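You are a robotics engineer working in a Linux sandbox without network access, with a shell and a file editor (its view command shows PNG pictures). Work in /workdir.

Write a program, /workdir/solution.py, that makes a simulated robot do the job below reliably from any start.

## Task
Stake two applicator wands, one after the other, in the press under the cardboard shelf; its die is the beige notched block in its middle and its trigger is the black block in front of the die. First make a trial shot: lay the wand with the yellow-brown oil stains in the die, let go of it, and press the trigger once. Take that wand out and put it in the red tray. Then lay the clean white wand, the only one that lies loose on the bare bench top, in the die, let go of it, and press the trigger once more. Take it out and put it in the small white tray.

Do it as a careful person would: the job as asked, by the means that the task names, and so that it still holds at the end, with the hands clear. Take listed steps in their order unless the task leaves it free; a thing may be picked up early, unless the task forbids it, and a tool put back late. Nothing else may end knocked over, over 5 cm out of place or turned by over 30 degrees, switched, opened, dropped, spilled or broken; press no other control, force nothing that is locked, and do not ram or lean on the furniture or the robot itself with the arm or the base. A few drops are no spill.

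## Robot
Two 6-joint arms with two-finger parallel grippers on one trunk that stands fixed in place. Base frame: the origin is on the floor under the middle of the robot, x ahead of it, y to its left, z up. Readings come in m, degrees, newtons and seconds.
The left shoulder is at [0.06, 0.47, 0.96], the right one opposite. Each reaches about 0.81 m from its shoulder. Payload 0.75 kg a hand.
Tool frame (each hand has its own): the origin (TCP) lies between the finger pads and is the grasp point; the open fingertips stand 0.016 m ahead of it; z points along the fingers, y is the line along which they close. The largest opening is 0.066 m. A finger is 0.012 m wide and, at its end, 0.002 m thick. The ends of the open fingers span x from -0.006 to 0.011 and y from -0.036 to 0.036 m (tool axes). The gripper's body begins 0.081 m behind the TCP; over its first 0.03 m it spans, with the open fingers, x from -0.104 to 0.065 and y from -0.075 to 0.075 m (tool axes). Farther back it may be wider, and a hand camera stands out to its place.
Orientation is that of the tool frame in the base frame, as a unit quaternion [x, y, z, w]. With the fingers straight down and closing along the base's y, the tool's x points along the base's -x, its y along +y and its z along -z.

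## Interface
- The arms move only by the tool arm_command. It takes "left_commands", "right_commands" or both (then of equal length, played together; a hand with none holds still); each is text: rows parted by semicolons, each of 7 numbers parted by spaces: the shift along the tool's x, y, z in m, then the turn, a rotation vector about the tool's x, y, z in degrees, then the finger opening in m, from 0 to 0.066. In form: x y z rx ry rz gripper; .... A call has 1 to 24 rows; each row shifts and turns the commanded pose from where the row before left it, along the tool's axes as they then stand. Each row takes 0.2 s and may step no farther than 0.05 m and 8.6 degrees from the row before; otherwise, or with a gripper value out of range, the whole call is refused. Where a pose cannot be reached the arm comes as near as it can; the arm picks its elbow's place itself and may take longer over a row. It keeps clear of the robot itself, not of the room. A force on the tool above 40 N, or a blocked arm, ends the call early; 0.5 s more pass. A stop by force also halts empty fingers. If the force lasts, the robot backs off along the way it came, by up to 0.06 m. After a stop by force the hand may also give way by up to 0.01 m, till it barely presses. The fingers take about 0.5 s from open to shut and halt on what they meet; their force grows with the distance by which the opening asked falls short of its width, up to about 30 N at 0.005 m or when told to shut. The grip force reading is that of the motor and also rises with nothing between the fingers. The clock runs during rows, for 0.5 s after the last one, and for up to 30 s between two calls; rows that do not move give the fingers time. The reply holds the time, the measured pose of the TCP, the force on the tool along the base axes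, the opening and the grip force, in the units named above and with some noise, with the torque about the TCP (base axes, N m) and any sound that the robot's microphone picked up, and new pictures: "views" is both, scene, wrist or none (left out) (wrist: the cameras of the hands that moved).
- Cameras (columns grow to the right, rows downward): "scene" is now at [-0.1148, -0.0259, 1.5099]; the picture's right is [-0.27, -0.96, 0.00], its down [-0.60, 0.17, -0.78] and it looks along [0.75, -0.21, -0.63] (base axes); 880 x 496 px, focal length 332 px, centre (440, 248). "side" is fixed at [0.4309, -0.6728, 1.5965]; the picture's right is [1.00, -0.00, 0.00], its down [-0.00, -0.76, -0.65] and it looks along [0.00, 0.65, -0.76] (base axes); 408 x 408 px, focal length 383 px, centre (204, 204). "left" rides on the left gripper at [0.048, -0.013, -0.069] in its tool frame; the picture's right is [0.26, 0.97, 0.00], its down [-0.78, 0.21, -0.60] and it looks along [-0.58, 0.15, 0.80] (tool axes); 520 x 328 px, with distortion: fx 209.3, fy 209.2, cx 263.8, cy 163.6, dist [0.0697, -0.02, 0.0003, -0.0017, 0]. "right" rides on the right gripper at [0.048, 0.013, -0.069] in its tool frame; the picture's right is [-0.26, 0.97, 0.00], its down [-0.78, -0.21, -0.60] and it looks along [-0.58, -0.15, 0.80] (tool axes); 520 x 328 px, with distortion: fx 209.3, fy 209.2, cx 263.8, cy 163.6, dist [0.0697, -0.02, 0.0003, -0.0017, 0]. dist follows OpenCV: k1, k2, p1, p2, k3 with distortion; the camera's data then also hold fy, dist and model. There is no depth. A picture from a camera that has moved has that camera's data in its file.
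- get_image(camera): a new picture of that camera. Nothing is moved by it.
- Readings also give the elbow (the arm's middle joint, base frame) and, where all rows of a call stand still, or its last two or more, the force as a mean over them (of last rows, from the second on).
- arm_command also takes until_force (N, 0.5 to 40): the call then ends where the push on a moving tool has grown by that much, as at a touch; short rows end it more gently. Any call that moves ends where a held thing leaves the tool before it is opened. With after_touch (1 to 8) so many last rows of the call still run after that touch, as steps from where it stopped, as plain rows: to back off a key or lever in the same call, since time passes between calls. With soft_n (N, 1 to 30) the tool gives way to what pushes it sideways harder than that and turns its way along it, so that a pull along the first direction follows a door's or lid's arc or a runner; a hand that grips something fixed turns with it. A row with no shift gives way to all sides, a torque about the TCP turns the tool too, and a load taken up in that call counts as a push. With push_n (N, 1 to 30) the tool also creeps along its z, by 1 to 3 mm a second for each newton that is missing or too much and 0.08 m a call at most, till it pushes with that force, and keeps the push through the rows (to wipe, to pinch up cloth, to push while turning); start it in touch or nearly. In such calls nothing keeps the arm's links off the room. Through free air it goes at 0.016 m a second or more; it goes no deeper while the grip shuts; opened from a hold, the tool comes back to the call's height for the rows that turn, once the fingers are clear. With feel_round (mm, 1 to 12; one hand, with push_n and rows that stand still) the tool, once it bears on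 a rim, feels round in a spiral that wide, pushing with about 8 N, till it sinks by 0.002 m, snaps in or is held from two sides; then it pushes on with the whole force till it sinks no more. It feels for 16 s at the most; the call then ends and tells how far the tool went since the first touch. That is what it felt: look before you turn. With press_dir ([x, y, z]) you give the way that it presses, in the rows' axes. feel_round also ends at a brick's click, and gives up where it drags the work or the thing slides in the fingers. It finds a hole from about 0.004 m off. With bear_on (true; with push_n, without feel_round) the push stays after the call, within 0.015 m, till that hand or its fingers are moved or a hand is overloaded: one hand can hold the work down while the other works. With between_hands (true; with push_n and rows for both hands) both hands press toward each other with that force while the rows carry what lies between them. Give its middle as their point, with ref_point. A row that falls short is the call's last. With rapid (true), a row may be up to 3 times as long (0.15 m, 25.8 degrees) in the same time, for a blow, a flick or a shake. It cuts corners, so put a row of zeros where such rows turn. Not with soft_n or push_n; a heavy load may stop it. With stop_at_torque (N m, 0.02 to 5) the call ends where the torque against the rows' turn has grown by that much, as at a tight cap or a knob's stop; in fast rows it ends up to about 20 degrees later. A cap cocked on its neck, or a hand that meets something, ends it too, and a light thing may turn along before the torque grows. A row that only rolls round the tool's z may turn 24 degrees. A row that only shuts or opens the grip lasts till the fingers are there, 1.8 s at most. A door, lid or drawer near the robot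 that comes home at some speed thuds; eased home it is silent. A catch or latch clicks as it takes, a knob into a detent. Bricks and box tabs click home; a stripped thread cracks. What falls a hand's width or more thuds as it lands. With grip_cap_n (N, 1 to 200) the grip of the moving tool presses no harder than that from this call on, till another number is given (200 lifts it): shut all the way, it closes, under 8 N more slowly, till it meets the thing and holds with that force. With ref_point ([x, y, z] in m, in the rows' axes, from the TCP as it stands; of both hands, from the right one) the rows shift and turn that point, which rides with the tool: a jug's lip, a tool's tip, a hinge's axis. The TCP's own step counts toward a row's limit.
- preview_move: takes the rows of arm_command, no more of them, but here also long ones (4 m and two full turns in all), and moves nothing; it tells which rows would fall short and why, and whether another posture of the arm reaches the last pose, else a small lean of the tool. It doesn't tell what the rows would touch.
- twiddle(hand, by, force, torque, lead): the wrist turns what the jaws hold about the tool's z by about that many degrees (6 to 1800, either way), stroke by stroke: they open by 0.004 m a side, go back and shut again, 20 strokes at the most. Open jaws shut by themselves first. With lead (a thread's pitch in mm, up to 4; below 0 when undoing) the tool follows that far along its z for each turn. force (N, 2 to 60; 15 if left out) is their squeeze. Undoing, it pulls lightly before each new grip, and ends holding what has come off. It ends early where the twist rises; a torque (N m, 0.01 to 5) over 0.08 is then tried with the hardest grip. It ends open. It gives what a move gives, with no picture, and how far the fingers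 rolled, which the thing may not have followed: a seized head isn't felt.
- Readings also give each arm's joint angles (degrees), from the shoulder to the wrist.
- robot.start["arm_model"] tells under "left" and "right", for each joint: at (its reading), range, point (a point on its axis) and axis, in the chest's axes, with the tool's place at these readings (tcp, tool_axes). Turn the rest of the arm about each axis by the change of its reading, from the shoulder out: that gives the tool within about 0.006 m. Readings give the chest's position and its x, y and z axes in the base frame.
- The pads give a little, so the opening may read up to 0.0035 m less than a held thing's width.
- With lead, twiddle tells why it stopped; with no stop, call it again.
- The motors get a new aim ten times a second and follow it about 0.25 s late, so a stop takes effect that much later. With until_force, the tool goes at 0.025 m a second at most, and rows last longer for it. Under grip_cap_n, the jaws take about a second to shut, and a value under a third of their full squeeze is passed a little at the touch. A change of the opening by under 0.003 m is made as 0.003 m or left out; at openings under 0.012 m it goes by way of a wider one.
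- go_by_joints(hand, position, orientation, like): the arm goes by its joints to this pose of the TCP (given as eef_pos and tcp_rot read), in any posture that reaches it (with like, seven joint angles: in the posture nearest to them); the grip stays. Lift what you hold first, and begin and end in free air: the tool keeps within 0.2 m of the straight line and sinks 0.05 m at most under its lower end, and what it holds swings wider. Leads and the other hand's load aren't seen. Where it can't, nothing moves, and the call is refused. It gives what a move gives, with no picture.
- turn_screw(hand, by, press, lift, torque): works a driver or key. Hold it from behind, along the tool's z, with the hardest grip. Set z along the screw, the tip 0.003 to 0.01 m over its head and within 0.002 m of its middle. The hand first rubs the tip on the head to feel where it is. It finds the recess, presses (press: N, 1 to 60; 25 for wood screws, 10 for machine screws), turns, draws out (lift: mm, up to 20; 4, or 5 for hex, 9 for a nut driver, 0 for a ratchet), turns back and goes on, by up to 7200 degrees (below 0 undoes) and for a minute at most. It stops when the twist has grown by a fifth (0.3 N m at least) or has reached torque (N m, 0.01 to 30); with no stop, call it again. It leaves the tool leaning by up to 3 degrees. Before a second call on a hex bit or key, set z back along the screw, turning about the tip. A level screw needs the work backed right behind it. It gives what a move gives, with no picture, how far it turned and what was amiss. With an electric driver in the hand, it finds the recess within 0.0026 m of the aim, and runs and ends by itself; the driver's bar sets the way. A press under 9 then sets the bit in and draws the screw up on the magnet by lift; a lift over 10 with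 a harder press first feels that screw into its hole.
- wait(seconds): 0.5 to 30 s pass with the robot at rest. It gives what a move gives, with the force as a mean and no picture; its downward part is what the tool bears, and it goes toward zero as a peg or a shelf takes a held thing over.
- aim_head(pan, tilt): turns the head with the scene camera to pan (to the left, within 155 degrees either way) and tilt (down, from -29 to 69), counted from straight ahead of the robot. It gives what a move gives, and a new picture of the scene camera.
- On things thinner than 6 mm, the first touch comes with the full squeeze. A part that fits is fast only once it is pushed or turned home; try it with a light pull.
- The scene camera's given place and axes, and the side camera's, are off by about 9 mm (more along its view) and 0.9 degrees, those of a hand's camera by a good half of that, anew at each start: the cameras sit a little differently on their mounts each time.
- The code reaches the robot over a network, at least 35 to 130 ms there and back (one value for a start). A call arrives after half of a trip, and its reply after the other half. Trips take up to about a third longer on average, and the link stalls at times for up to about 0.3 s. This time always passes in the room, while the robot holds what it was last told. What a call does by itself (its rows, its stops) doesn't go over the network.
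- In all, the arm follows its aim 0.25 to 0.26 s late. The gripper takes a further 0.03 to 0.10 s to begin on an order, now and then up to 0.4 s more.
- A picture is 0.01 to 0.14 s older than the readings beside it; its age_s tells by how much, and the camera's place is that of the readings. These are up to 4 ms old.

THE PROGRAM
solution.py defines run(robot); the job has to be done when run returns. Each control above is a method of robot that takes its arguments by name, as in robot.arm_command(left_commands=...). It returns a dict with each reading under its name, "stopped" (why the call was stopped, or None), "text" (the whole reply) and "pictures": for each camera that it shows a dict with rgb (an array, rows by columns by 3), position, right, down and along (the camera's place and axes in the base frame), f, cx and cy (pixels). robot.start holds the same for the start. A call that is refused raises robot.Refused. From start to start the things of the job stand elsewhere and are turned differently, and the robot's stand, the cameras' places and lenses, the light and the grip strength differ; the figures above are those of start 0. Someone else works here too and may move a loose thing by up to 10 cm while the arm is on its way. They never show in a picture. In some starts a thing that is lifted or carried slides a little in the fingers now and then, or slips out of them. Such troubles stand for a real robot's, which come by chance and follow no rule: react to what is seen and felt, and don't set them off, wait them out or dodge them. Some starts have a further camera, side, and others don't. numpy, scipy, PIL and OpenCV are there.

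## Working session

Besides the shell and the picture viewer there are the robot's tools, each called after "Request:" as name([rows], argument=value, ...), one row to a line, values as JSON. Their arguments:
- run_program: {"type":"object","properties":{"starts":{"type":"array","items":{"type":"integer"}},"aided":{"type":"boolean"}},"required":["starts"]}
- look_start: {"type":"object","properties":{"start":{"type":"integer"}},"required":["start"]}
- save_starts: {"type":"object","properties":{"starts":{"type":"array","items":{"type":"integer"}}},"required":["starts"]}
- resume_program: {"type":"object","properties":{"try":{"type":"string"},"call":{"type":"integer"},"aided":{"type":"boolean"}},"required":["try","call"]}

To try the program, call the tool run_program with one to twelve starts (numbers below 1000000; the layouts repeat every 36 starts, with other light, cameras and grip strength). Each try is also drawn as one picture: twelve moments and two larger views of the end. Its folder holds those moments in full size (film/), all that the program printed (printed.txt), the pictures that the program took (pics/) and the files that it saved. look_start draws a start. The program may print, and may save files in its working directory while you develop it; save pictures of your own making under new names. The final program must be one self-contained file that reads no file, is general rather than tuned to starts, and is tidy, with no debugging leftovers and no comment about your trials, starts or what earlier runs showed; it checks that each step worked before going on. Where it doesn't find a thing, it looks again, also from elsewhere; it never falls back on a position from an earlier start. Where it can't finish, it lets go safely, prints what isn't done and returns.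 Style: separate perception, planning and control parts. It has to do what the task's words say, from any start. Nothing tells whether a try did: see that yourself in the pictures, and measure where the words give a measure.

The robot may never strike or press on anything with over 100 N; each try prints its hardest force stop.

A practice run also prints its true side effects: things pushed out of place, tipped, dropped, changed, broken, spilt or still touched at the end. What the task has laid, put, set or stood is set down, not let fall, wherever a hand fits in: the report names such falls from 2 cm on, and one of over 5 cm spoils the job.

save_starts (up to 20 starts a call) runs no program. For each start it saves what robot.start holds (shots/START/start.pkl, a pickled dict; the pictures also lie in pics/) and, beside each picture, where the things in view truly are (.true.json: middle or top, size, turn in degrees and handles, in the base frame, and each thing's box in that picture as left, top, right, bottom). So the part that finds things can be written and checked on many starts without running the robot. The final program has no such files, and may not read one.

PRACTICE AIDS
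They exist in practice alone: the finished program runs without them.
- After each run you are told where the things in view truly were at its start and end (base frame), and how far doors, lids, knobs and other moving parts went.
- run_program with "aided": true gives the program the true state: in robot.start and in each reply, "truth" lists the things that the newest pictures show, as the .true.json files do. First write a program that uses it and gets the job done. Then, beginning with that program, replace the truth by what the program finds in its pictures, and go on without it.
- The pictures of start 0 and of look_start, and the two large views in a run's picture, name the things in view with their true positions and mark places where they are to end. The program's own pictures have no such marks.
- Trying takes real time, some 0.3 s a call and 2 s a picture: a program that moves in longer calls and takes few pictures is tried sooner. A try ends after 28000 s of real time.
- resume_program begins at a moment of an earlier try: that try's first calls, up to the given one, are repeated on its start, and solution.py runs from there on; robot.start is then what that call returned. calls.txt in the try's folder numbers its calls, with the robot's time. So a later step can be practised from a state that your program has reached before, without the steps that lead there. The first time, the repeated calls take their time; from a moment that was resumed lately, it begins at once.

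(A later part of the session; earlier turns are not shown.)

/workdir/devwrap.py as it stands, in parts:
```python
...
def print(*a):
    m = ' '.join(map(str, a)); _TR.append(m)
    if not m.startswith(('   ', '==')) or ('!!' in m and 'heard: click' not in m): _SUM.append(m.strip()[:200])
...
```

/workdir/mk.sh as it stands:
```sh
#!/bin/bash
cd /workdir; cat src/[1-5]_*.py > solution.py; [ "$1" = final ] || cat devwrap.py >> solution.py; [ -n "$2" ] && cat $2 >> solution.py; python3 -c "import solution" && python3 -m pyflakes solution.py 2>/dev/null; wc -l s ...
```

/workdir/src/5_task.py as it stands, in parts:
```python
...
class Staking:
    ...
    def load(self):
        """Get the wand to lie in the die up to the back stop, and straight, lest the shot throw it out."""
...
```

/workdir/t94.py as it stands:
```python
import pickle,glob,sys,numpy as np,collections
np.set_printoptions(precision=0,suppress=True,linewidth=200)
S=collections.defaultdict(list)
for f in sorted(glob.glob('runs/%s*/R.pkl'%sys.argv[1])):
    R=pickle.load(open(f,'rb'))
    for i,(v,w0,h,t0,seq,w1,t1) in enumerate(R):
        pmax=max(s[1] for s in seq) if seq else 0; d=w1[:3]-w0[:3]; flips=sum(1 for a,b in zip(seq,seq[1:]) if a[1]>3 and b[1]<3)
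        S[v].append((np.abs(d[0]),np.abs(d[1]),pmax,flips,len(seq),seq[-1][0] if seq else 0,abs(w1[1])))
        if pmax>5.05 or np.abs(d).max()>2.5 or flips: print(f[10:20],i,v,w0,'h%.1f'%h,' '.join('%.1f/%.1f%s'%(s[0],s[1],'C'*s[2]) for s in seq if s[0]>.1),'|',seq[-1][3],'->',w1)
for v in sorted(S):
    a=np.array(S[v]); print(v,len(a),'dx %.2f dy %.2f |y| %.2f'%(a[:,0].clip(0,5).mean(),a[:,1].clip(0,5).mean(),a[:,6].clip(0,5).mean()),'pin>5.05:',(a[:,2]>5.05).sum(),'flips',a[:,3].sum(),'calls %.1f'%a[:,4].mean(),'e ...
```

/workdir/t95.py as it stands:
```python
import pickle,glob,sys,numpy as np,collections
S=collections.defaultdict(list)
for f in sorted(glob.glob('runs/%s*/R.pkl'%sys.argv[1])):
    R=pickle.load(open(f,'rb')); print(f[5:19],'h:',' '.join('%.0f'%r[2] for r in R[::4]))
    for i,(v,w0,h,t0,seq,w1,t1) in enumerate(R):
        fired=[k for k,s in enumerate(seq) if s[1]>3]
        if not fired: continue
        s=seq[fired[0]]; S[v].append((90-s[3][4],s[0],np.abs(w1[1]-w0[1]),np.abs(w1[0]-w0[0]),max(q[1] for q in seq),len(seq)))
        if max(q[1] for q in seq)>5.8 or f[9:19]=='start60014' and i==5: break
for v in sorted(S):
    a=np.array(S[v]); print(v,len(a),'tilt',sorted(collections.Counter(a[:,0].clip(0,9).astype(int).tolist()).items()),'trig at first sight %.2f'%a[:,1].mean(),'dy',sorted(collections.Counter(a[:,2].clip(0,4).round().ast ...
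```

Request:
run_program(starts=[60012,60013,60014,60015,60016,60018,60020,60021,60023,60026], aided=true)

```text
start 60012: the program ran to its end; ended at 430 s after 256 calls; force stops 0; side effects: none; picture: runs/059_start60012/film.png
truly, at the start (base frame, m): oil-stained wand middle [0.465, -0.347, 0.759], turned 0.0 degrees; middle press die top [0.485, -0.043, 0.787], turned -90.0 degrees; middle press trigger middle [0.474, -0.055, 0.785], slid to -0.0 (shut 0.0, open 0.003); reject tray middle [0.594, -0.346, 0.767], turned 159.0 degrees; applicator wand middle [0.495, 0.266, 0.759], turned -71.0 degrees; weighing tray middle [0.6, 0.335, 0.76], turned 0.0 degrees; staking pin middle [0.511, -0.122, 0.796], slid to -0.0 (shut 0.0, open 0.006); flocked tip middle [0.461, 0.255, 0.759], turned -71.0 degrees; masking tape roll middle [0.604, 0.208, 0.803], turned -20.0 degrees; wide tape roll middle [0.603, 0.206, 0.772], turned -70.0 degrees; square bottle cap middle [0.485, 0.377, 0.763], turned -42.0 degrees; wand stem middle [0.696, 0.119, 0.905], turned 128.0 degrees; wand stem middle [0.708, 0.069, 0.905], turned 118.0 degrees; wand stem middle [0.694, 0.095, 0.905], turned -72.0 degrees; wand stem middle [0.696, 0.002, 0.905], turned 146.0 degrees; wand stem middle [0.721, 0.001, 0.905], turned 178.0 degrees
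truly, at the end (base frame, m): oil-stained wand middle [0.486, -0.043, 0.796], turned 89.0 degrees; middle press die top [0.485, -0.043, 0.787], turned -90.0 degrees; middle press trigger middle [0.474, -0.055, 0.785], slid to -0.0 (shut 0.0, open 0.003); reject tray middle [0.594, -0.346, 0.767], turned 159.0 degrees; applicator wand middle [0.495, 0.266, 0.759], turned -71.0 degrees; weighing tray middle [0.6, 0.335, 0.76], turned 0.0 degrees; flocked tip middle [0.521, -0.043, 0.796], turned 88.0 degrees; staking pin middle [0.511, -0.122, 0.796], slid to -0.0 (shut 0.0, open 0.006); staking pin middle [0.511, 0.011, 0.796], slid to -0.0 (shut 0.0, open 0.006); wand stem middle [0.696, 0.002, 0.905], turned 146.0 degrees; wand stem middle [0.721, 0.001, 0.905], turned 178.0 degrees; wand stem middle [0.708, 0.069, 0.905], turned 118.0 degrees; cardboard sheet middle [0.737, -0.008, 0.878], turned -90.0 degrees; cardboard sheet middle [0.737, -0.01, 0.885], turned -91.0 degrees; cardboard sheet middle [0.737, -0.012, 0.892], turned -90.0 degrees; plastic bag middle [0.731, 0.011, 0.912]
truly, parts that move: middle press trigger slides from 0 (shut) to 3 (open) mm: -0 at the start, -0 to 3 on the way, -0 at the end; staking pin slides from 0 (shut) to 6 (open) mm: -0 at the start, -0 to 6 on the way, -0 at the end; fan head turns from 0 (shut) to 45 (open) degrees: -0 at the start, -0 to -0 on the way, -0 at the end; fan rotor turns from 0 (shut) to 360 (open) degrees: 0 at the start, 0 to 0 on the way, 0 at the end; middle press air lever turns from 90 (shut) to 0 (open) degrees: 0 at the start, 0 to 0 on the way, 0 at the end
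11111111111111111111111! | calls 256 cpu 19

start 60013: the program ran to its end; ended at 810 s after 437 calls; force stops 0; side effects: none; picture: runs/059_start60013/film.png
truly, at the start (base frame, m): oil-stained wand middle [0.465, -0.347, 0.759], turned 0.0 degrees; middle press die top [0.485, -0.043, 0.787], turned -90.0 degrees; middle press trigger middle [0.474, -0.055, 0.785], slid to -0.0 (shut 0.0, open 0.003); reject tray middle [0.658, -0.48, 0.767], turned -9.0 degrees; applicator wand middle [0.495, 0.266, 0.759], turned -71.0 degrees; weighing tray middle [0.6, 0.335, 0.76], turned 0.0 degrees; staking pin middle [0.511, 0.011, 0.796], slid to -0.0 (shut 0.0, open 0.006); staking pin middle [0.511, -0.122, 0.796], slid to -0.0 (shut 0.0, open 0.006); flocked tip middle [0.461, 0.255, 0.759], turned -71.0 degrees; wand stem middle [0.696, 0.119, 0.905], turned 128.0 degrees; masking tape roll middle [0.604, 0.208, 0.803], turned -20.0 degrees; wand stem middle [0.708, 0.069, 0.905], turned 118.0 degrees; wand stem middle [0.696, 0.002, 0.905], turned 146.0 degrees; wand stem middle [0.694, 0.095, 0.905], turned -72.0 degrees; wide tape roll middle [0.603, 0.206, 0.772], turned -70.0 degrees; wand stem middle [0.721, 0.001, 0.905], turned 178.0 degrees
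truly, at the end (base frame, m): oil-stained wand middle [0.48, -0.043, 0.796], turned 90.0 degrees; middle press die top [0.485, -0.043, 0.787], turned -90.0 degrees; middle press trigger middle [0.474, -0.055, 0.785], slid to -0.0 (shut 0.0, open 0.003); reject tray middle [0.658, -0.48, 0.767], turned -9.0 degrees; applicator wand middle [0.495, 0.266, 0.759], turned -71.0 degrees; weighing tray middle [0.6, 0.335, 0.76], turned 0.0 degrees; flocked tip middle [0.516, -0.043, 0.796], turned 1.0 degrees; staking pin middle [0.511, 0.011, 0.796], slid to -0.0 (shut 0.0, open 0.006); staking pin middle [0.511, -0.122, 0.796], slid to -0.0 (shut 0.0, open 0.006); wand stem middle [0.696, 0.002, 0.905], turned 146.0 degrees; wand stem middle [0.708, 0.069, 0.905], turned 118.0 degrees; wand stem middle [0.721, 0.001, 0.905], turned 178.0 degrees; wand stem middle [0.696, 0.119, 0.905], turned 128.0 degrees; masking tape roll middle [0.604, 0.208, 0.803], turned -20.0 degrees; wide tape roll middle [0.603, 0.206, 0.772], turned -70.0 degrees; cardboard sheet middle [0.737, -0.008, 0.878], turned -90.0 degrees
truly, parts that move: middle press trigger slides from 0 (shut) to 3 (open) mm: -0 at the start, -0 to 3 on the way, -0 at the end; staking pin slides from 0 (shut) to 6 (open) mm: -0 at the start, -0 to 5 on the way, -0 at the end; fan head turns from 0 (shut) to 45 (open) degrees: -0 at the start, -0 to -0 on the way, -0 at the end; fan rotor turns from 0 (shut) to 360 (open) degrees: 0 at the start, 0 to 0 on the way, 0 at the end; middle press air lever turns from 90 (shut) to 0 (open) degrees: 0 at the start, 0 to 0 on the way, 0 at the end
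11111111111111111111111111111111111111111111111 | calls 437 cpu 19

start 60014: the program ran to its end; ended at 260 s after 154 calls; force stops 0; side effects: none; picture: runs/059_start60014/film.png
truly, at the start (base frame, m): oil-stained wand middle [0.515, -0.347, 0.759], turned 0.0 degrees; middle press die top [0.535, -0.043, 0.787], turned -90.0 degrees; middle press trigger middle [0.524, -0.055, 0.785], slid to -0.0 (shut 0.0, open 0.003); reject tray middle [0.647, -0.484, 0.767], turned 63.0 degrees; applicator wand middle [0.544, 0.266, 0.759], turned -71.0 degrees; weighing tray middle [0.65, 0.335, 0.76], turned 0.0 degrees; flocked tip middle [0.511, 0.255, 0.759], turned -71.0 degrees; staking pin middle [0.561, -0.122, 0.796], slid to -0.0 (shut 0.0, open 0.006); masking tape roll middle [0.654, 0.208, 0.803], turned -20.0 degrees; square bottle cap middle [0.535, 0.377, 0.763], turned -42.0 degrees; wide tape roll middle [0.653, 0.206, 0.772], turned -70.0 degrees; wand stem middle [0.746, 0.119, 0.905], turned 128.0 degrees; wand stem middle [0.758, 0.07, 0.905], turned 118.0 degrees; wand stem middle [0.744, 0.095, 0.905], turned -72.0 degrees; wand stem middle [0.746, 0.002, 0.905], turned 146.0 degrees
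truly, at the end (base frame, m): oil-stained wand middle [0.535, -0.041, 0.796], turned -93.0 degrees; middle press die top [0.535, -0.043, 0.787], turned -90.0 degrees; middle press trigger middle [0.524, -0.055, 0.785], slid to -0.0 (shut 0.0, open 0.003); reject tray middle [0.647, -0.484, 0.767], turned 63.0 degrees; applicator wand middle [0.544, 0.266, 0.759], turned -71.0 degrees; weighing tray middle [0.65, 0.335, 0.76], turned 0.0 degrees; flocked tip middle [0.57, -0.043, 0.796], turned -93.0 degrees; staking pin middle [0.561, -0.122, 0.796], slid to -0.0 (shut 0.0, open 0.006); staking pin middle [0.561, 0.011, 0.796], slid to -0.0 (shut 0.0, open 0.006); wand stem middle [0.746, 0.002, 0.905], turned 146.0 degrees; wand stem middle [0.771, 0.001, 0.905], turned 178.0 degrees; wand stem middle [0.758, 0.07, 0.905], turned 118.0 degrees; cardboard sheet middle [0.787, -0.008, 0.878], turned -90.0 degrees; cardboard sheet middle [0.787, -0.01, 0.885], turned -90.0 degrees; cardboard sheet middle [0.787, -0.012, 0.892], turned -90.0 degrees; plastic bag middle [0.781, 0.011, 0.912]
truly, parts that move: middle press trigger slides from 0 (shut) to 3 (open) mm: -0 at the start, -0 to 3 on the way, -0 at the end; staking pin slides from 0 (shut) to 6 (open) mm: -0 at the start, -0 to 6 on the way, -0 at the end; fan head turns from 0 (shut) to 45 (open) degrees: -0 at the start, -0 to -0 on the way, -0 at the end; fan rotor turns from 0 (shut) to 360 (open) degrees: 0 at the start, 0 to 0 on the way, 0 at the end; middle press air lever turns from 90 (shut) to 0 (open) degrees: 0 at the start, 0 to 0 on the way, 0 at the end
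1111111! | calls 154 cpu 20

start 60015: the program ran to its end; ended at 373 s after 217 calls; force stops 0; side effects: none; picture: runs/059_start60015/film.png
truly, at the start (base frame, m): oil-stained wand middle [0.515, -0.297, 0.759], turned 0.0 degrees; middle press die top [0.535, 0.007, 0.787], turned -90.0 degrees; middle press trigger middle [0.524, -0.005, 0.785], slid to -0.0 (shut 0.0, open 0.003); reject tray middle [0.656, -0.408, 0.767], turned 82.0 degrees; applicator wand middle [0.545, 0.316, 0.759], turned -71.0 degrees; weighing tray middle [0.65, 0.385, 0.76], turned 0.0 degrees; staking pin middle [0.561, -0.072, 0.796], slid to -0.0 (shut 0.0, open 0.006); staking pin middle [0.561, 0.061, 0.796], slid to -0.0 (shut 0.0, open 0.006); flocked tip middle [0.515, -0.332, 0.759], turned 0.0 degrees; flocked tip middle [0.511, 0.305, 0.759], turned -71.0 degrees; masking tape roll middle [0.654, 0.258, 0.803], turned -20.0 degrees; wand stem middle [0.746, 0.169, 0.905], turned 128.0 degrees; wand stem middle [0.758, 0.119, 0.905], turned 118.0 degrees; wand stem middle [0.746, 0.052, 0.905], turned 146.0 degrees; wide tape roll middle [0.653, 0.256, 0.772], turned -70.0 degrees; wand stem middle [0.744, 0.145, 0.905], turned -72.0 degrees
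truly, at the end (base frame, m): oil-stained wand middle [0.528, 0.014, 0.799], turned 111.0 degrees; middle press die top [0.535, 0.007, 0.787], turned -90.0 degrees; middle press trigger middle [0.524, -0.005, 0.785], slid to -0.0 (shut 0.0, open 0.003); reject tray middle [0.656, -0.408, 0.767], turned 82.0 degrees; applicator wand middle [0.545, 0.316, 0.759], turned -71.0 degrees; weighing tray middle [0.65, 0.385, 0.76], turned 0.0 degrees; flocked tip middle [0.56, 0.027, 0.806], turned 111.0 degrees; staking pin middle [0.561, -0.072, 0.796], slid to -0.0 (shut 0.0, open 0.006); staking pin middle [0.561, 0.061, 0.796], slid to -0.0 (shut 0.0, open 0.006); wand stem middle [0.746, 0.052, 0.905], turned 146.0 degrees; wand stem middle [0.771, 0.051, 0.905], turned 178.0 degrees; wand stem middle [0.758, 0.119, 0.905], turned 118.0 degrees; cardboard sheet middle [0.787, 0.042, 0.878], turned -90.0 degrees; cardboard sheet middle [0.787, 0.04, 0.885], turned -91.0 degrees; cardboard sheet middle [0.787, 0.038, 0.892], turned -90.0 degrees; plastic bag middle [0.781, 0.061, 0.912]
truly, parts that move: middle press trigger slides from 0 (shut) to 3 (open) mm: -0 at the start, -0 to 3 on the way, -0 at the end; staking pin slides from 0 (shut) to 6 (open) mm: -0 at the start, -0 to 6 on the way, -0 at the end; fan head turns from 0 (shut) to 45 (open) degrees: -0 at the start, -0 to -0 on the way, -0 at the end; fan rotor turns from 0 (shut) to 360 (open) degrees: 0 at the start, 0 to 0 on the way, 0 at the end; middle press air lever turns from 90 (shut) to 0 (open) degrees: 0 at the start, 0 to 0 on the way, 0 at the end
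111111111111111111! | calls 217 cpu 20

start 60016: the program ran to its end; ended at 811 s after 458 calls; force stops 0; side effects: none; picture: runs/059_start60016/film.png
truly, at the start (base frame, m): oil-stained wand middle [0.465, -0.247, 0.759], turned 0.0 degrees; middle press die top [0.485, 0.057, 0.787], turned -90.0 degrees; middle press trigger middle [0.474, 0.045, 0.785], slid to -0.0 (shut 0.0, open 0.003); reject tray middle [0.584, -0.36, 0.767], turned -56.0 degrees; applicator wand middle [0.494, 0.366, 0.759], turned -71.0 degrees; weighing tray middle [0.622, 0.421, 0.76], turned 180.0 degrees; staking pin middle [0.511, -0.022, 0.796], slid to -0.0 (shut 0.0, open 0.006); flocked tip middle [0.465, -0.282, 0.759], turned 0.0 degrees; staking pin middle [0.511, 0.111, 0.796], slid to -0.0 (shut 0.0, open 0.006); flocked tip middle [0.461, 0.355, 0.759], turned -71.0 degrees; wand stem middle [0.696, 0.102, 0.905], turned 146.0 degrees; middle press air lever middle [0.736, -0.268, 0.794], turned to 0.0 degrees (shut 90.0, open 0.0); wand stem middle [0.696, 0.219, 0.905], turned 128.0 degrees; masking tape roll middle [0.604, 0.308, 0.803], turned -20.0 degrees; wand stem middle [0.708, 0.17, 0.905], turned 118.0 degrees; wand stem middle [0.721, 0.101, 0.905], turned 178.0 degrees
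truly, at the end (base frame, m): oil-stained wand middle [0.486, 0.057, 0.796], turned 89.0 degrees; middle press die top [0.485, 0.057, 0.787], turned -90.0 degrees; middle press trigger middle [0.474, 0.045, 0.785], slid to -0.0 (shut 0.0, open 0.003); reject tray middle [0.584, -0.36, 0.767], turned -56.0 degrees; applicator wand middle [0.494, 0.366, 0.759], turned -71.0 degrees; weighing tray middle [0.622, 0.421, 0.76], turned 180.0 degrees; staking pin middle [0.511, -0.022, 0.796], slid to -0.0 (shut 0.0, open 0.006); flocked tip middle [0.521, 0.057, 0.796], turned 85.0 degrees; staking pin middle [0.511, 0.111, 0.796], slid to -0.0 (shut 0.0, open 0.006); wand stem middle [0.696, 0.102, 0.905], turned 146.0 degrees; wand stem middle [0.721, 0.101, 0.905], turned 178.0 degrees; cardboard sheet middle [0.737, 0.088, 0.892], turned -90.0 degrees; cardboard sheet middle [0.737, 0.09, 0.885], turned -90.0 degrees; cardboard sheet middle [0.737, 0.092, 0.878], turned -90.0 degrees; plastic bag middle [0.731, 0.111, 0.912]; wand stem middle [0.737, 0.111, 0.905], turned -155.0 degrees
truly, parts that move: middle press trigger slides from 0 (shut) to 3 (open) mm: -0 at the start, -0 to 3 on the way, -0 at the end; staking pin slides from 0 (shut) to 6 (open) mm: -0 at the start, -0 to 5 on the way, -0 at the end; middle press air lever turns from 90 (shut) to 0 (open) degrees: 0 at the start, 0 to 0 on the way, 0 at the end; fan head turns from 0 (shut) to 45 (open) degrees: -0 at the start, -0 to -0 on the way, -0 at the end; fan rotor turns from 0 (shut) to 360 (open) degrees: 0 at the start, 0 to 0 on the way, 0 at the end
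1111211111111111111111111111111111111111111111111 | calls 458 cpu 23

start 60018: the program ran to its end; ended at 815 s after 474 calls; force stops 0; side effects: none; picture: runs/059_start60018/film.png
truly, at the start (base frame, m): oil-stained wand middle [0.465, -0.297, 0.759], turned 0.0 degrees; middle press die top [0.485, 0.007, 0.787], turned -90.0 degrees; middle press trigger middle [0.474, -0.005, 0.785], slid to -0.0 (shut 0.0, open 0.003); reject tray middle [0.602, -0.394, 0.767], turned 112.0 degrees; applicator wand middle [0.495, 0.316, 0.759], turned -71.0 degrees; weighing tray middle [0.6, 0.385, 0.76], turned 0.0 degrees; staking pin middle [0.511, -0.072, 0.796], slid to -0.0 (shut 0.0, open 0.006); flocked tip middle [0.461, 0.305, 0.759], turned -71.0 degrees; masking tape roll middle [0.604, 0.258, 0.803], turned -20.0 degrees; wand stem middle [0.696, 0.169, 0.905], turned 128.0 degrees; wide tape roll middle [0.603, 0.256, 0.772], turned -70.0 degrees; wand stem middle [0.708, 0.119, 0.905], turned 118.0 degrees; wand stem middle [0.694, 0.145, 0.905], turned -72.0 degrees; flocked tip middle [0.465, -0.332, 0.759], turned 0.0 degrees; square bottle cap middle [0.485, 0.427, 0.763], turned -42.0 degrees; wand stem middle [0.696, 0.052, 0.905], turned 146.0 degrees
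truly, at the end (base frame, m): oil-stained wand middle [0.485, 0.007, 0.796], turned 89.0 degrees; middle press die top [0.485, 0.007, 0.787], turned -90.0 degrees; middle press trigger middle [0.474, -0.005, 0.785], slid to -0.0 (shut 0.0, open 0.003); reject tray middle [0.59, -0.446, 0.767], turned 112.0 degrees; applicator wand middle [0.495, 0.316, 0.759], turned -71.0 degrees; weighing tray middle [0.6, 0.385, 0.76], turned 0.0 degrees; flocked tip middle [0.52, 0.007, 0.796], turned 83.0 degrees; staking pin middle [0.511, -0.072, 0.796], slid to -0.0 (shut 0.0, open 0.006); staking pin middle [0.511, 0.061, 0.796], slid to -0.0 (shut 0.0, open 0.006); wand stem middle [0.696, 0.052, 0.905], turned 146.0 degrees; wand stem middle [0.721, 0.051, 0.905], turned 178.0 degrees; wand stem middle [0.708, 0.119, 0.905], turned 118.0 degrees; cardboard sheet middle [0.737, 0.042, 0.878], turned -90.0 degrees; cardboard sheet middle [0.737, 0.04, 0.885], turned -91.0 degrees; cardboard sheet middle [0.737, 0.038, 0.892], turned -90.0 degrees; plastic bag middle [0.731, 0.061, 0.912]
truly, parts that move: middle press trigger slides from 0 (shut) to 3 (open) mm: -0 at the start, -0 to 3 on the way, -0 at the end; staking pin slides from 0 (shut) to 6 (open) mm: -0 at the start, -0 to 4.9 on the way, -0 at the end; fan head turns from 0 (shut) to 45 (open) degrees: -0 at the start, -0 to -0 on the way, -0 at the end; fan rotor turns from 0 (shut) to 360 (open) degrees: 0 at the start, 0 to 0 on the way, 0 at the end; middle press air lever turns from 90 (shut) to 0 (open) degrees: 0 at the start, 0 to 0 on the way, 0 at the end
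11111111111111111111111111111111111111111111111 | calls 474 cpu 24

start 60020: the program ran to its end; ended at 812 s after 468 calls; force stops 0; side effects: none; picture: runs/059_start60020/film.png
truly, at the start (base frame, m): oil-stained wand middle [0.515, -0.347, 0.759], turned 0.0 degrees; middle press die top [0.535, -0.043, 0.787], turned -90.0 degrees; middle press trigger middle [0.524, -0.055, 0.785], slid to -0.0 (shut 0.0, open 0.003); reject tray middle [0.714, -0.452, 0.767], turned 142.0 degrees; applicator wand middle [0.544, 0.266, 0.759], turned -71.0 degrees; weighing tray middle [0.65, 0.335, 0.76], turned 0.0 degrees; flocked tip middle [0.511, 0.255, 0.759], turned -71.0 degrees; staking pin middle [0.561, -0.122, 0.796], slid to -0.0 (shut 0.0, open 0.006); masking tape roll middle [0.654, 0.208, 0.803], turned -20.0 degrees; square bottle cap middle [0.535, 0.377, 0.763], turned -42.0 degrees; wide tape roll middle [0.653, 0.206, 0.772], turned -70.0 degrees; wand stem middle [0.746, 0.119, 0.905], turned 128.0 degrees; wand stem middle [0.758, 0.07, 0.905], turned 118.0 degrees; wand stem middle [0.744, 0.095, 0.905], turned -72.0 degrees; wand stem middle [0.746, 0.002, 0.905], turned 146.0 degrees
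truly, at the end (base frame, m): oil-stained wand middle [0.533, -0.043, 0.796], turned 90.0 degrees; middle press die top [0.535, -0.043, 0.787], turned -90.0 degrees; middle press trigger middle [0.524, -0.055, 0.785], slid to -0.0 (shut 0.0, open 0.003); reject tray middle [0.714, -0.452, 0.767], turned 142.0 degrees; applicator wand middle [0.544, 0.266, 0.759], turned -71.0 degrees; weighing tray middle [0.65, 0.335, 0.76], turned 0.0 degrees; staking pin middle [0.561, -0.122, 0.796], slid to -0.0 (shut 0.0, open 0.006); flocked tip middle [0.568, -0.043, 0.796], turned -10.0 degrees; staking pin middle [0.561, 0.011, 0.796], slid to -0.0 (shut 0.0, open 0.006); wand stem middle [0.746, 0.002, 0.905], turned 146.0 degrees; wand stem middle [0.771, 0.001, 0.905], turned 178.0 degrees; wand stem middle [0.758, 0.07, 0.905], turned 118.0 degrees; cardboard sheet middle [0.787, -0.008, 0.878], turned -90.0 degrees; cardboard sheet middle [0.787, -0.01, 0.885], turned -90.0 degrees; cardboard sheet middle [0.787, -0.012, 0.892], turned -90.0 degrees; plastic bag middle [0.781, 0.011, 0.912]
truly, parts that move: middle press trigger slides from 0 (shut) to 3 (open) mm: -0 at the start, -0 to 3 on the way, -0 at the end; staking pin slides from 0 (shut) to 6 (open) mm: -0 at the start, -0 to 5 on the way, -0 at the end; fan head turns from 0 (shut) to 45 (open) degrees: -0 at the start, -0 to -0 on the way, -0 at the end; fan rotor turns from 0 (shut) to 360 (open) degrees: 0 at the start, 0 to 0 on the way, 0 at the end; middle press air lever turns from 90 (shut) to 0 (open) degrees: 0 at the start, 0 to 0 on the way, 0 at the end
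1111111211111111111111111111211111111111111111111 | calls 468 cpu 22

start 60021: the program ran to its end; ended at 814 s after 442 calls; force stops 0; side effects: none; picture: runs/059_start60021/film.png
truly, at the start (base frame, m): oil-stained wand middle [0.465, -0.347, 0.759], turned 0.0 degrees; middle press die top [0.485, -0.043, 0.787], turned -90.0 degrees; middle press trigger middle [0.474, -0.055, 0.785], slid to -0.0 (shut 0.0, open 0.003); reject tray middle [0.581, -0.401, 0.767], turned -31.0 degrees; applicator wand middle [0.495, 0.266, 0.759], turned -71.0 degrees; weighing tray middle [0.6, 0.335, 0.76], turned 0.0 degrees; staking pin middle [0.511, 0.011, 0.796], slid to -0.0 (shut 0.0, open 0.006); flocked tip middle [0.461, 0.255, 0.759], turned -71.0 degrees; masking tape roll middle [0.604, 0.208, 0.803], turned -20.0 degrees; flocked tip middle [0.465, -0.382, 0.759], turned 0.0 degrees; wand stem middle [0.696, 0.119, 0.905], turned 128.0 degrees; wide tape roll middle [0.603, 0.206, 0.772], turned -70.0 degrees; square bottle cap middle [0.485, 0.377, 0.763], turned -42.0 degrees; wand stem middle [0.708, 0.069, 0.905], turned 118.0 degrees; wand stem middle [0.694, 0.095, 0.905], turned -72.0 degrees; wand stem middle [0.696, 0.002, 0.905], turned 146.0 degrees
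truly, at the end (base frame, m): oil-stained wand middle [0.479, -0.043, 0.796], turned 90.0 degrees; middle press die top [0.485, -0.043, 0.787], turned -90.0 degrees; middle press trigger middle [0.474, -0.055, 0.785], slid to -0.0 (shut 0.0, open 0.003); reject tray middle [0.581, -0.401, 0.767], turned -31.0 degrees; applicator wand middle [0.495, 0.266, 0.759], turned -71.0 degrees; weighing tray middle [0.6, 0.335, 0.76], turned 0.0 degrees; staking pin middle [0.511, -0.122, 0.796], slid to -0.0 (shut 0.0, open 0.006); flocked tip middle [0.514, -0.043, 0.796], turned 2.0 degrees; staking pin middle [0.511, 0.011, 0.796], slid to -0.0 (shut 0.0, open 0.006); wand stem middle [0.696, 0.002, 0.905], turned 146.0 degrees; wand stem middle [0.721, 0.001, 0.905], turned 178.0 degrees; wand stem middle [0.708, 0.069, 0.905], turned 118.0 degrees; cardboard sheet middle [0.737, -0.008, 0.878], turned -90.0 degrees; cardboard sheet middle [0.737, -0.01, 0.885], turned -91.0 degrees; cardboard sheet middle [0.737, -0.012, 0.892], turned -90.0 degrees; plastic bag middle [0.731, 0.011, 0.912]
truly, parts that move: middle press trigger slides from 0 (shut) to 3 (open) mm: -0 at the start, -0 to 3 on the way, -0 at the end; staking pin slides from 0 (shut) to 6 (open) mm: -0 at the start, -0 to 5 on the way, -0 at the end; fan head turns from 0 (shut) to 45 (open) degrees: -0 at the start, -0 to -0 on the way, -0 at the end; fan rotor turns from 0 (shut) to 360 (open) degrees: 0 at the start, 0 to 0 on the way, 0 at the end; fan switch slides from 0 (shut) to 12 (open) mm: 0 at the start, 0 to 0 on the way, 0 at the end; middle press air lever turns from 90 (shut) to 0 (open) degrees: 0 at the start, 0 to 0 on the way, 0 at the end
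11111111111111111111111111111111111111111111111 | calls 442 cpu 24

start 60023: the program ran to its end; ended at 608 s after 341 calls; force stops 0; side effects: none; picture: runs/059_start60023/film.png
truly, at the start (base frame, m): oil-stained wand middle [0.515, -0.397, 0.759], turned 0.0 degrees; middle press die top [0.535, -0.093, 0.787], turned -90.0 degrees; middle press trigger middle [0.524, -0.105, 0.785], slid to -0.0 (shut 0.0, open 0.003); reject tray middle [0.612, -0.439, 0.767], turned 84.0 degrees; applicator wand middle [0.545, 0.216, 0.759], turned -71.0 degrees; weighing tray middle [0.65, 0.285, 0.76], turned 0.0 degrees; flocked tip middle [0.511, 0.205, 0.759], turned -71.0 degrees; staking pin middle [0.561, -0.039, 0.796], slid to -0.0 (shut 0.0, open 0.006); masking tape roll middle [0.654, 0.158, 0.803], turned -20.0 degrees; square bottle cap middle [0.535, 0.327, 0.763], turned -42.0 degrees; wide tape roll middle [0.653, 0.156, 0.772], turned -70.0 degrees; staking pin middle [0.561, -0.172, 0.796], slid to -0.0 (shut 0.0, open 0.006); wand stem middle [0.746, 0.069, 0.905], turned 128.0 degrees; wand stem middle [0.758, 0.019, 0.905], turned 118.0 degrees; wand stem middle [0.744, 0.045, 0.905], turned -72.0 degrees; wand stem middle [0.746, -0.048, 0.905], turned 146.0 degrees
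truly, at the end (base frame, m): oil-stained wand middle [0.533, -0.095, 0.796], turned 94.0 degrees; middle press die top [0.535, -0.093, 0.787], turned -90.0 degrees; middle press trigger middle [0.524, -0.105, 0.785], slid to -0.0 (shut 0.0, open 0.003); reject tray middle [0.612, -0.439, 0.767], turned 84.0 degrees; applicator wand middle [0.545, 0.216, 0.759], turned -71.0 degrees; weighing tray middle [0.65, 0.285, 0.76], turned 0.0 degrees; flocked tip middle [0.569, -0.092, 0.796], turned 90.0 degrees; staking pin middle [0.561, -0.039, 0.796], slid to -0.0 (shut 0.0, open 0.006); staking pin middle [0.561, -0.172, 0.796], slid to -0.0 (shut 0.0, open 0.006); wand stem middle [0.746, -0.048, 0.905], turned 146.0 degrees; wand stem middle [0.758, 0.019, 0.905], turned 118.0 degrees; wand stem middle [0.771, -0.049, 0.905], turned 178.0 degrees; wand stem middle [0.746, 0.069, 0.905], turned 128.0 degrees; cardboard sheet middle [0.787, -0.058, 0.878], turned -90.0 degrees; cardboard sheet middle [0.787, -0.06, 0.885], turned -91.0 degrees; cardboard sheet middle [0.787, -0.062, 0.892], turned -90.0 degrees
truly, parts that move: middle press trigger slides from 0 (shut) to 3 (open) mm: -0 at the start, -0 to 3 on the way, -0 at the end; staking pin slides from 0 (shut) to 6 (open) mm: -0 at the start, -0 to 6 on the way, -0 at the end; fan head turns from 0 (shut) to 45 (open) degrees: -0 at the start, -0 to -0 on the way, -0 at the end; fan rotor turns from 0 (shut) to 360 (open) degrees: 0 at the start, 0 to 0 on the way, 0 at the end; middle press air lever turns from 90 (shut) to 0 (open) degrees: 0 at the start, 0 to 0 on the way, 0 at the end
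11111111111111111111111111111111111! | calls 341 cpu 22

start 60026: the program ran to its end; ended at 238 s after 146 calls; force stops 0; side effects: none; picture: runs/059_start60026/film.png
truly, at the start (base frame, m): oil-stained wand middle [0.465, -0.347, 0.759], turned 0.0 degrees; middle press die top [0.485, -0.043, 0.787], turned -90.0 degrees; middle press trigger middle [0.474, -0.055, 0.785], slid to -0.0 (shut 0.0, open 0.003); reject tray middle [0.623, -0.435, 0.767], turned 64.0 degrees; applicator wand middle [0.495, 0.266, 0.759], turned -71.0 degrees; weighing tray middle [0.618, 0.326, 0.76], turned 174.0 degrees; staking pin middle [0.511, -0.122, 0.796], slid to -0.0 (shut 0.0, open 0.006); staking pin middle [0.511, 0.011, 0.796], slid to -0.0 (shut 0.0, open 0.006); flocked tip middle [0.461, 0.255, 0.759], turned -71.0 degrees; masking tape roll middle [0.604, 0.208, 0.803], turned -20.0 degrees; wand stem middle [0.696, 0.119, 0.905], turned 128.0 degrees
truly, at the end (base frame, m): oil-stained wand middle [0.486, -0.045, 0.796], turned 94.0 degrees; middle press die top [0.485, -0.043, 0.787], turned -90.0 degrees; middle press trigger middle [0.474, -0.055, 0.785], slid to -0.0 (shut 0.0, open 0.003); reject tray middle [0.623, -0.435, 0.767], turned 64.0 degrees; applicator wand middle [0.495, 0.266, 0.759], turned -71.0 degrees; weighing tray middle [0.618, 0.326, 0.76], turned 174.0 degrees; flocked tip middle [0.521, -0.042, 0.796], turned 94.0 degrees; staking pin middle [0.511, -0.122, 0.796], slid to -0.0 (shut 0.0, open 0.006); staking pin middle [0.511, 0.011, 0.796], slid to -0.0 (shut 0.0, open 0.006); wand stem middle [0.696, 0.002, 0.905], turned 146.0 degrees; wand stem middle [0.721, 0.001, 0.905], turned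 178.0 degrees; wand stem middle [0.708, 0.069, 0.905], turned 118.0 degrees; cardboard sheet middle [0.737, -0.008, 0.878], turned -90.0 degrees; cardboard sheet middle [0.737, -0.01, 0.885], turned -91.0 degrees; cardboard sheet middle [0.737, -0.012, 0.892], turned -90.0 degrees; plastic bag middle [0.731, 0.011, 0.912]
truly, parts that move: middle press trigger slides from 0 (shut) to 3 (open) mm: -0 at the start, -0 to 3 on the way, -0 at the end; staking pin slides from 0 (shut) to 6 (open) mm: -0 at the start, -0 to 6 on the way, -0 at the end; fan head turns from 0 (shut) to 45 (open) degrees: -0 at the start, -0 to -0 on the way, -0 at the end; fan rotor turns from 0 (shut) to 360 (open) degrees: 0 at the start, 0 to 0 on the way, 0 at the end; middle press air lever turns from 90 (shut) to 0 (open) degrees: 0 at the start, 0 to 0 on the way, 0 at the end
111111! | calls 146 cpu 18
```

```bash
cd /workdir; python t94.py 059 | tail -20; python t95.py 059 | tail -1; python3 - <<'E'
import pickle,glob,numpy as np
for f in sorted(glob.glob('runs/059*/R.pkl')):
    R=pickle.load(open(f,'rb')); print(f[5:19],len(R),'first-call trig min %.1f mean %.1f'%(min(r[4][0][0] for r in R),np.mean([r[4][0][0] for r in R])),'Fz max %.0f'%max(s[4] for r in R for s in r[4]),'stops',sum(bool(s[5]) for r in R for s in r[4]),'x end %.0f'%R[-1][5][0])
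E
```

```text
tart60012/ 22 C [ 0.  0. 46. 89. 90.] h6.1 3.0/6.0C | [ 0.  0. 46. 68. 83.] -> [ 1.  0. 46. 89. 90.]
tart60014/ 6 C [ 2.  0. 46. 90. 90.] h4.6 3.0/6.0C | [ 1. -2. 46. 89. 83.] -> [  0.   2.  46. -93.  90.]
tart60015/ 17 C [ 1.  0. 46. 90. 90.] h2.0 3.0/6.0C | [ -7.   7.  48. 110.  76.] -> [ -7.   7.  49. 111.  79.]
tart60023/ 34 C [-1.  0. 46. 89. 90.] h3.9 3.0/5.9C | [-1.  5. 45. 71. 88.] -> [-2. -2. 46. 94. 90.]
tart60026/ 5 C [ 1.  1. 46. 88. 90.] h4.8 3.0/6.0C | [ 0. -2. 46. 94. 83.] -> [ 1. -2. 46. 94. 90.]
C 328 dx 0.25 dy 0.17 |y| 0.14 pin>5.05: 5 flips 0.0 calls 1.0 end trig 2.96
C 327 tilt [(0, 2), (2, 308), (3, 14), (7, 2), (9, 1)] trig at first sight 2.95 dy [(0, 281), (1, 42), (2, 2), (3, 1), (4, 1)] pinmax [(4.9, 289), (5.0, 34), (5.9, 1), (6.0, 3)]
059_start60012 23 first-call trig min 3.0 mean 3.0 Fz max 12 stops 0 x end 1
059_start60013 47 first-call trig min 3.0 mean 3.0 Fz max 14 stops 0 x end -5
059_start60014 7 first-call trig min 3.0 mean 3.0 Fz max 11 stops 0 x end 0
059_start60015 18 first-call trig min 3.0 mean 3.0 Fz max 11 stops 0 x end -7
059_start60016 49 first-call trig min 1.7 mean 2.8 Fz max 11 stops 0 x end 1
059_start60018 47 first-call trig min 1.9 mean 2.9 Fz max 12 stops 0 x end 0
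059_start60020 49 first-call trig min 0.5 mean 2.8 Fz max 12 stops 0 x end -2
059_start60021 47 first-call trig min 3.0 mean 3.0 Fz max 14 stops 0 x end -6
059_start60023 35 first-call trig min 2.1 mean 3.0 Fz max 14 stops 0 x end -2
059_start60026 6 first-call trig min 3.0 mean 3.0 Fz max 13 stops 0 x end 1
```

```bash
cd /workdir && ./mk.sh final && awk 'length>118' solution.py | head && cp solution.py final_w14.py && python -c "import ast;ast.parse(open('solution.py').read())" && wc solution.py && diff final_w13.py final_w14.py
```

```text
1611 solution.py
 1611  9531 78101 solution.py
1122a1123,1126
>     def push_down(self, stroke, pace=0.6 * MM):
>         """Lower the command evenly, by so much a row."""
>         self.play([shift(z=-depth) @ self.command for depth in np.arange(pace, stroke + pace, pace)])
> 
1435c1439,1442
<         """Push the trigger down with shut fingers until it clicks; slowly, for the wand's cap sinks with it."""
---
>         """Push the trigger down with shut fingers until it clicks.
> 
>         The stroke is slow and unbroken: the wand's cap sinks with the trigger, and a halt midway may fire twice.
>         """
1446c1453
<         for _ in range(18):
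---
>         for stroke in (14 * MM, 7 * MM, 7 * MM):
1448c1455
<                 self.arm.play([shift(z=-1.5 * MM) @ self.arm.command] * 2)
---
>                 self.arm.push_down(stroke)
```

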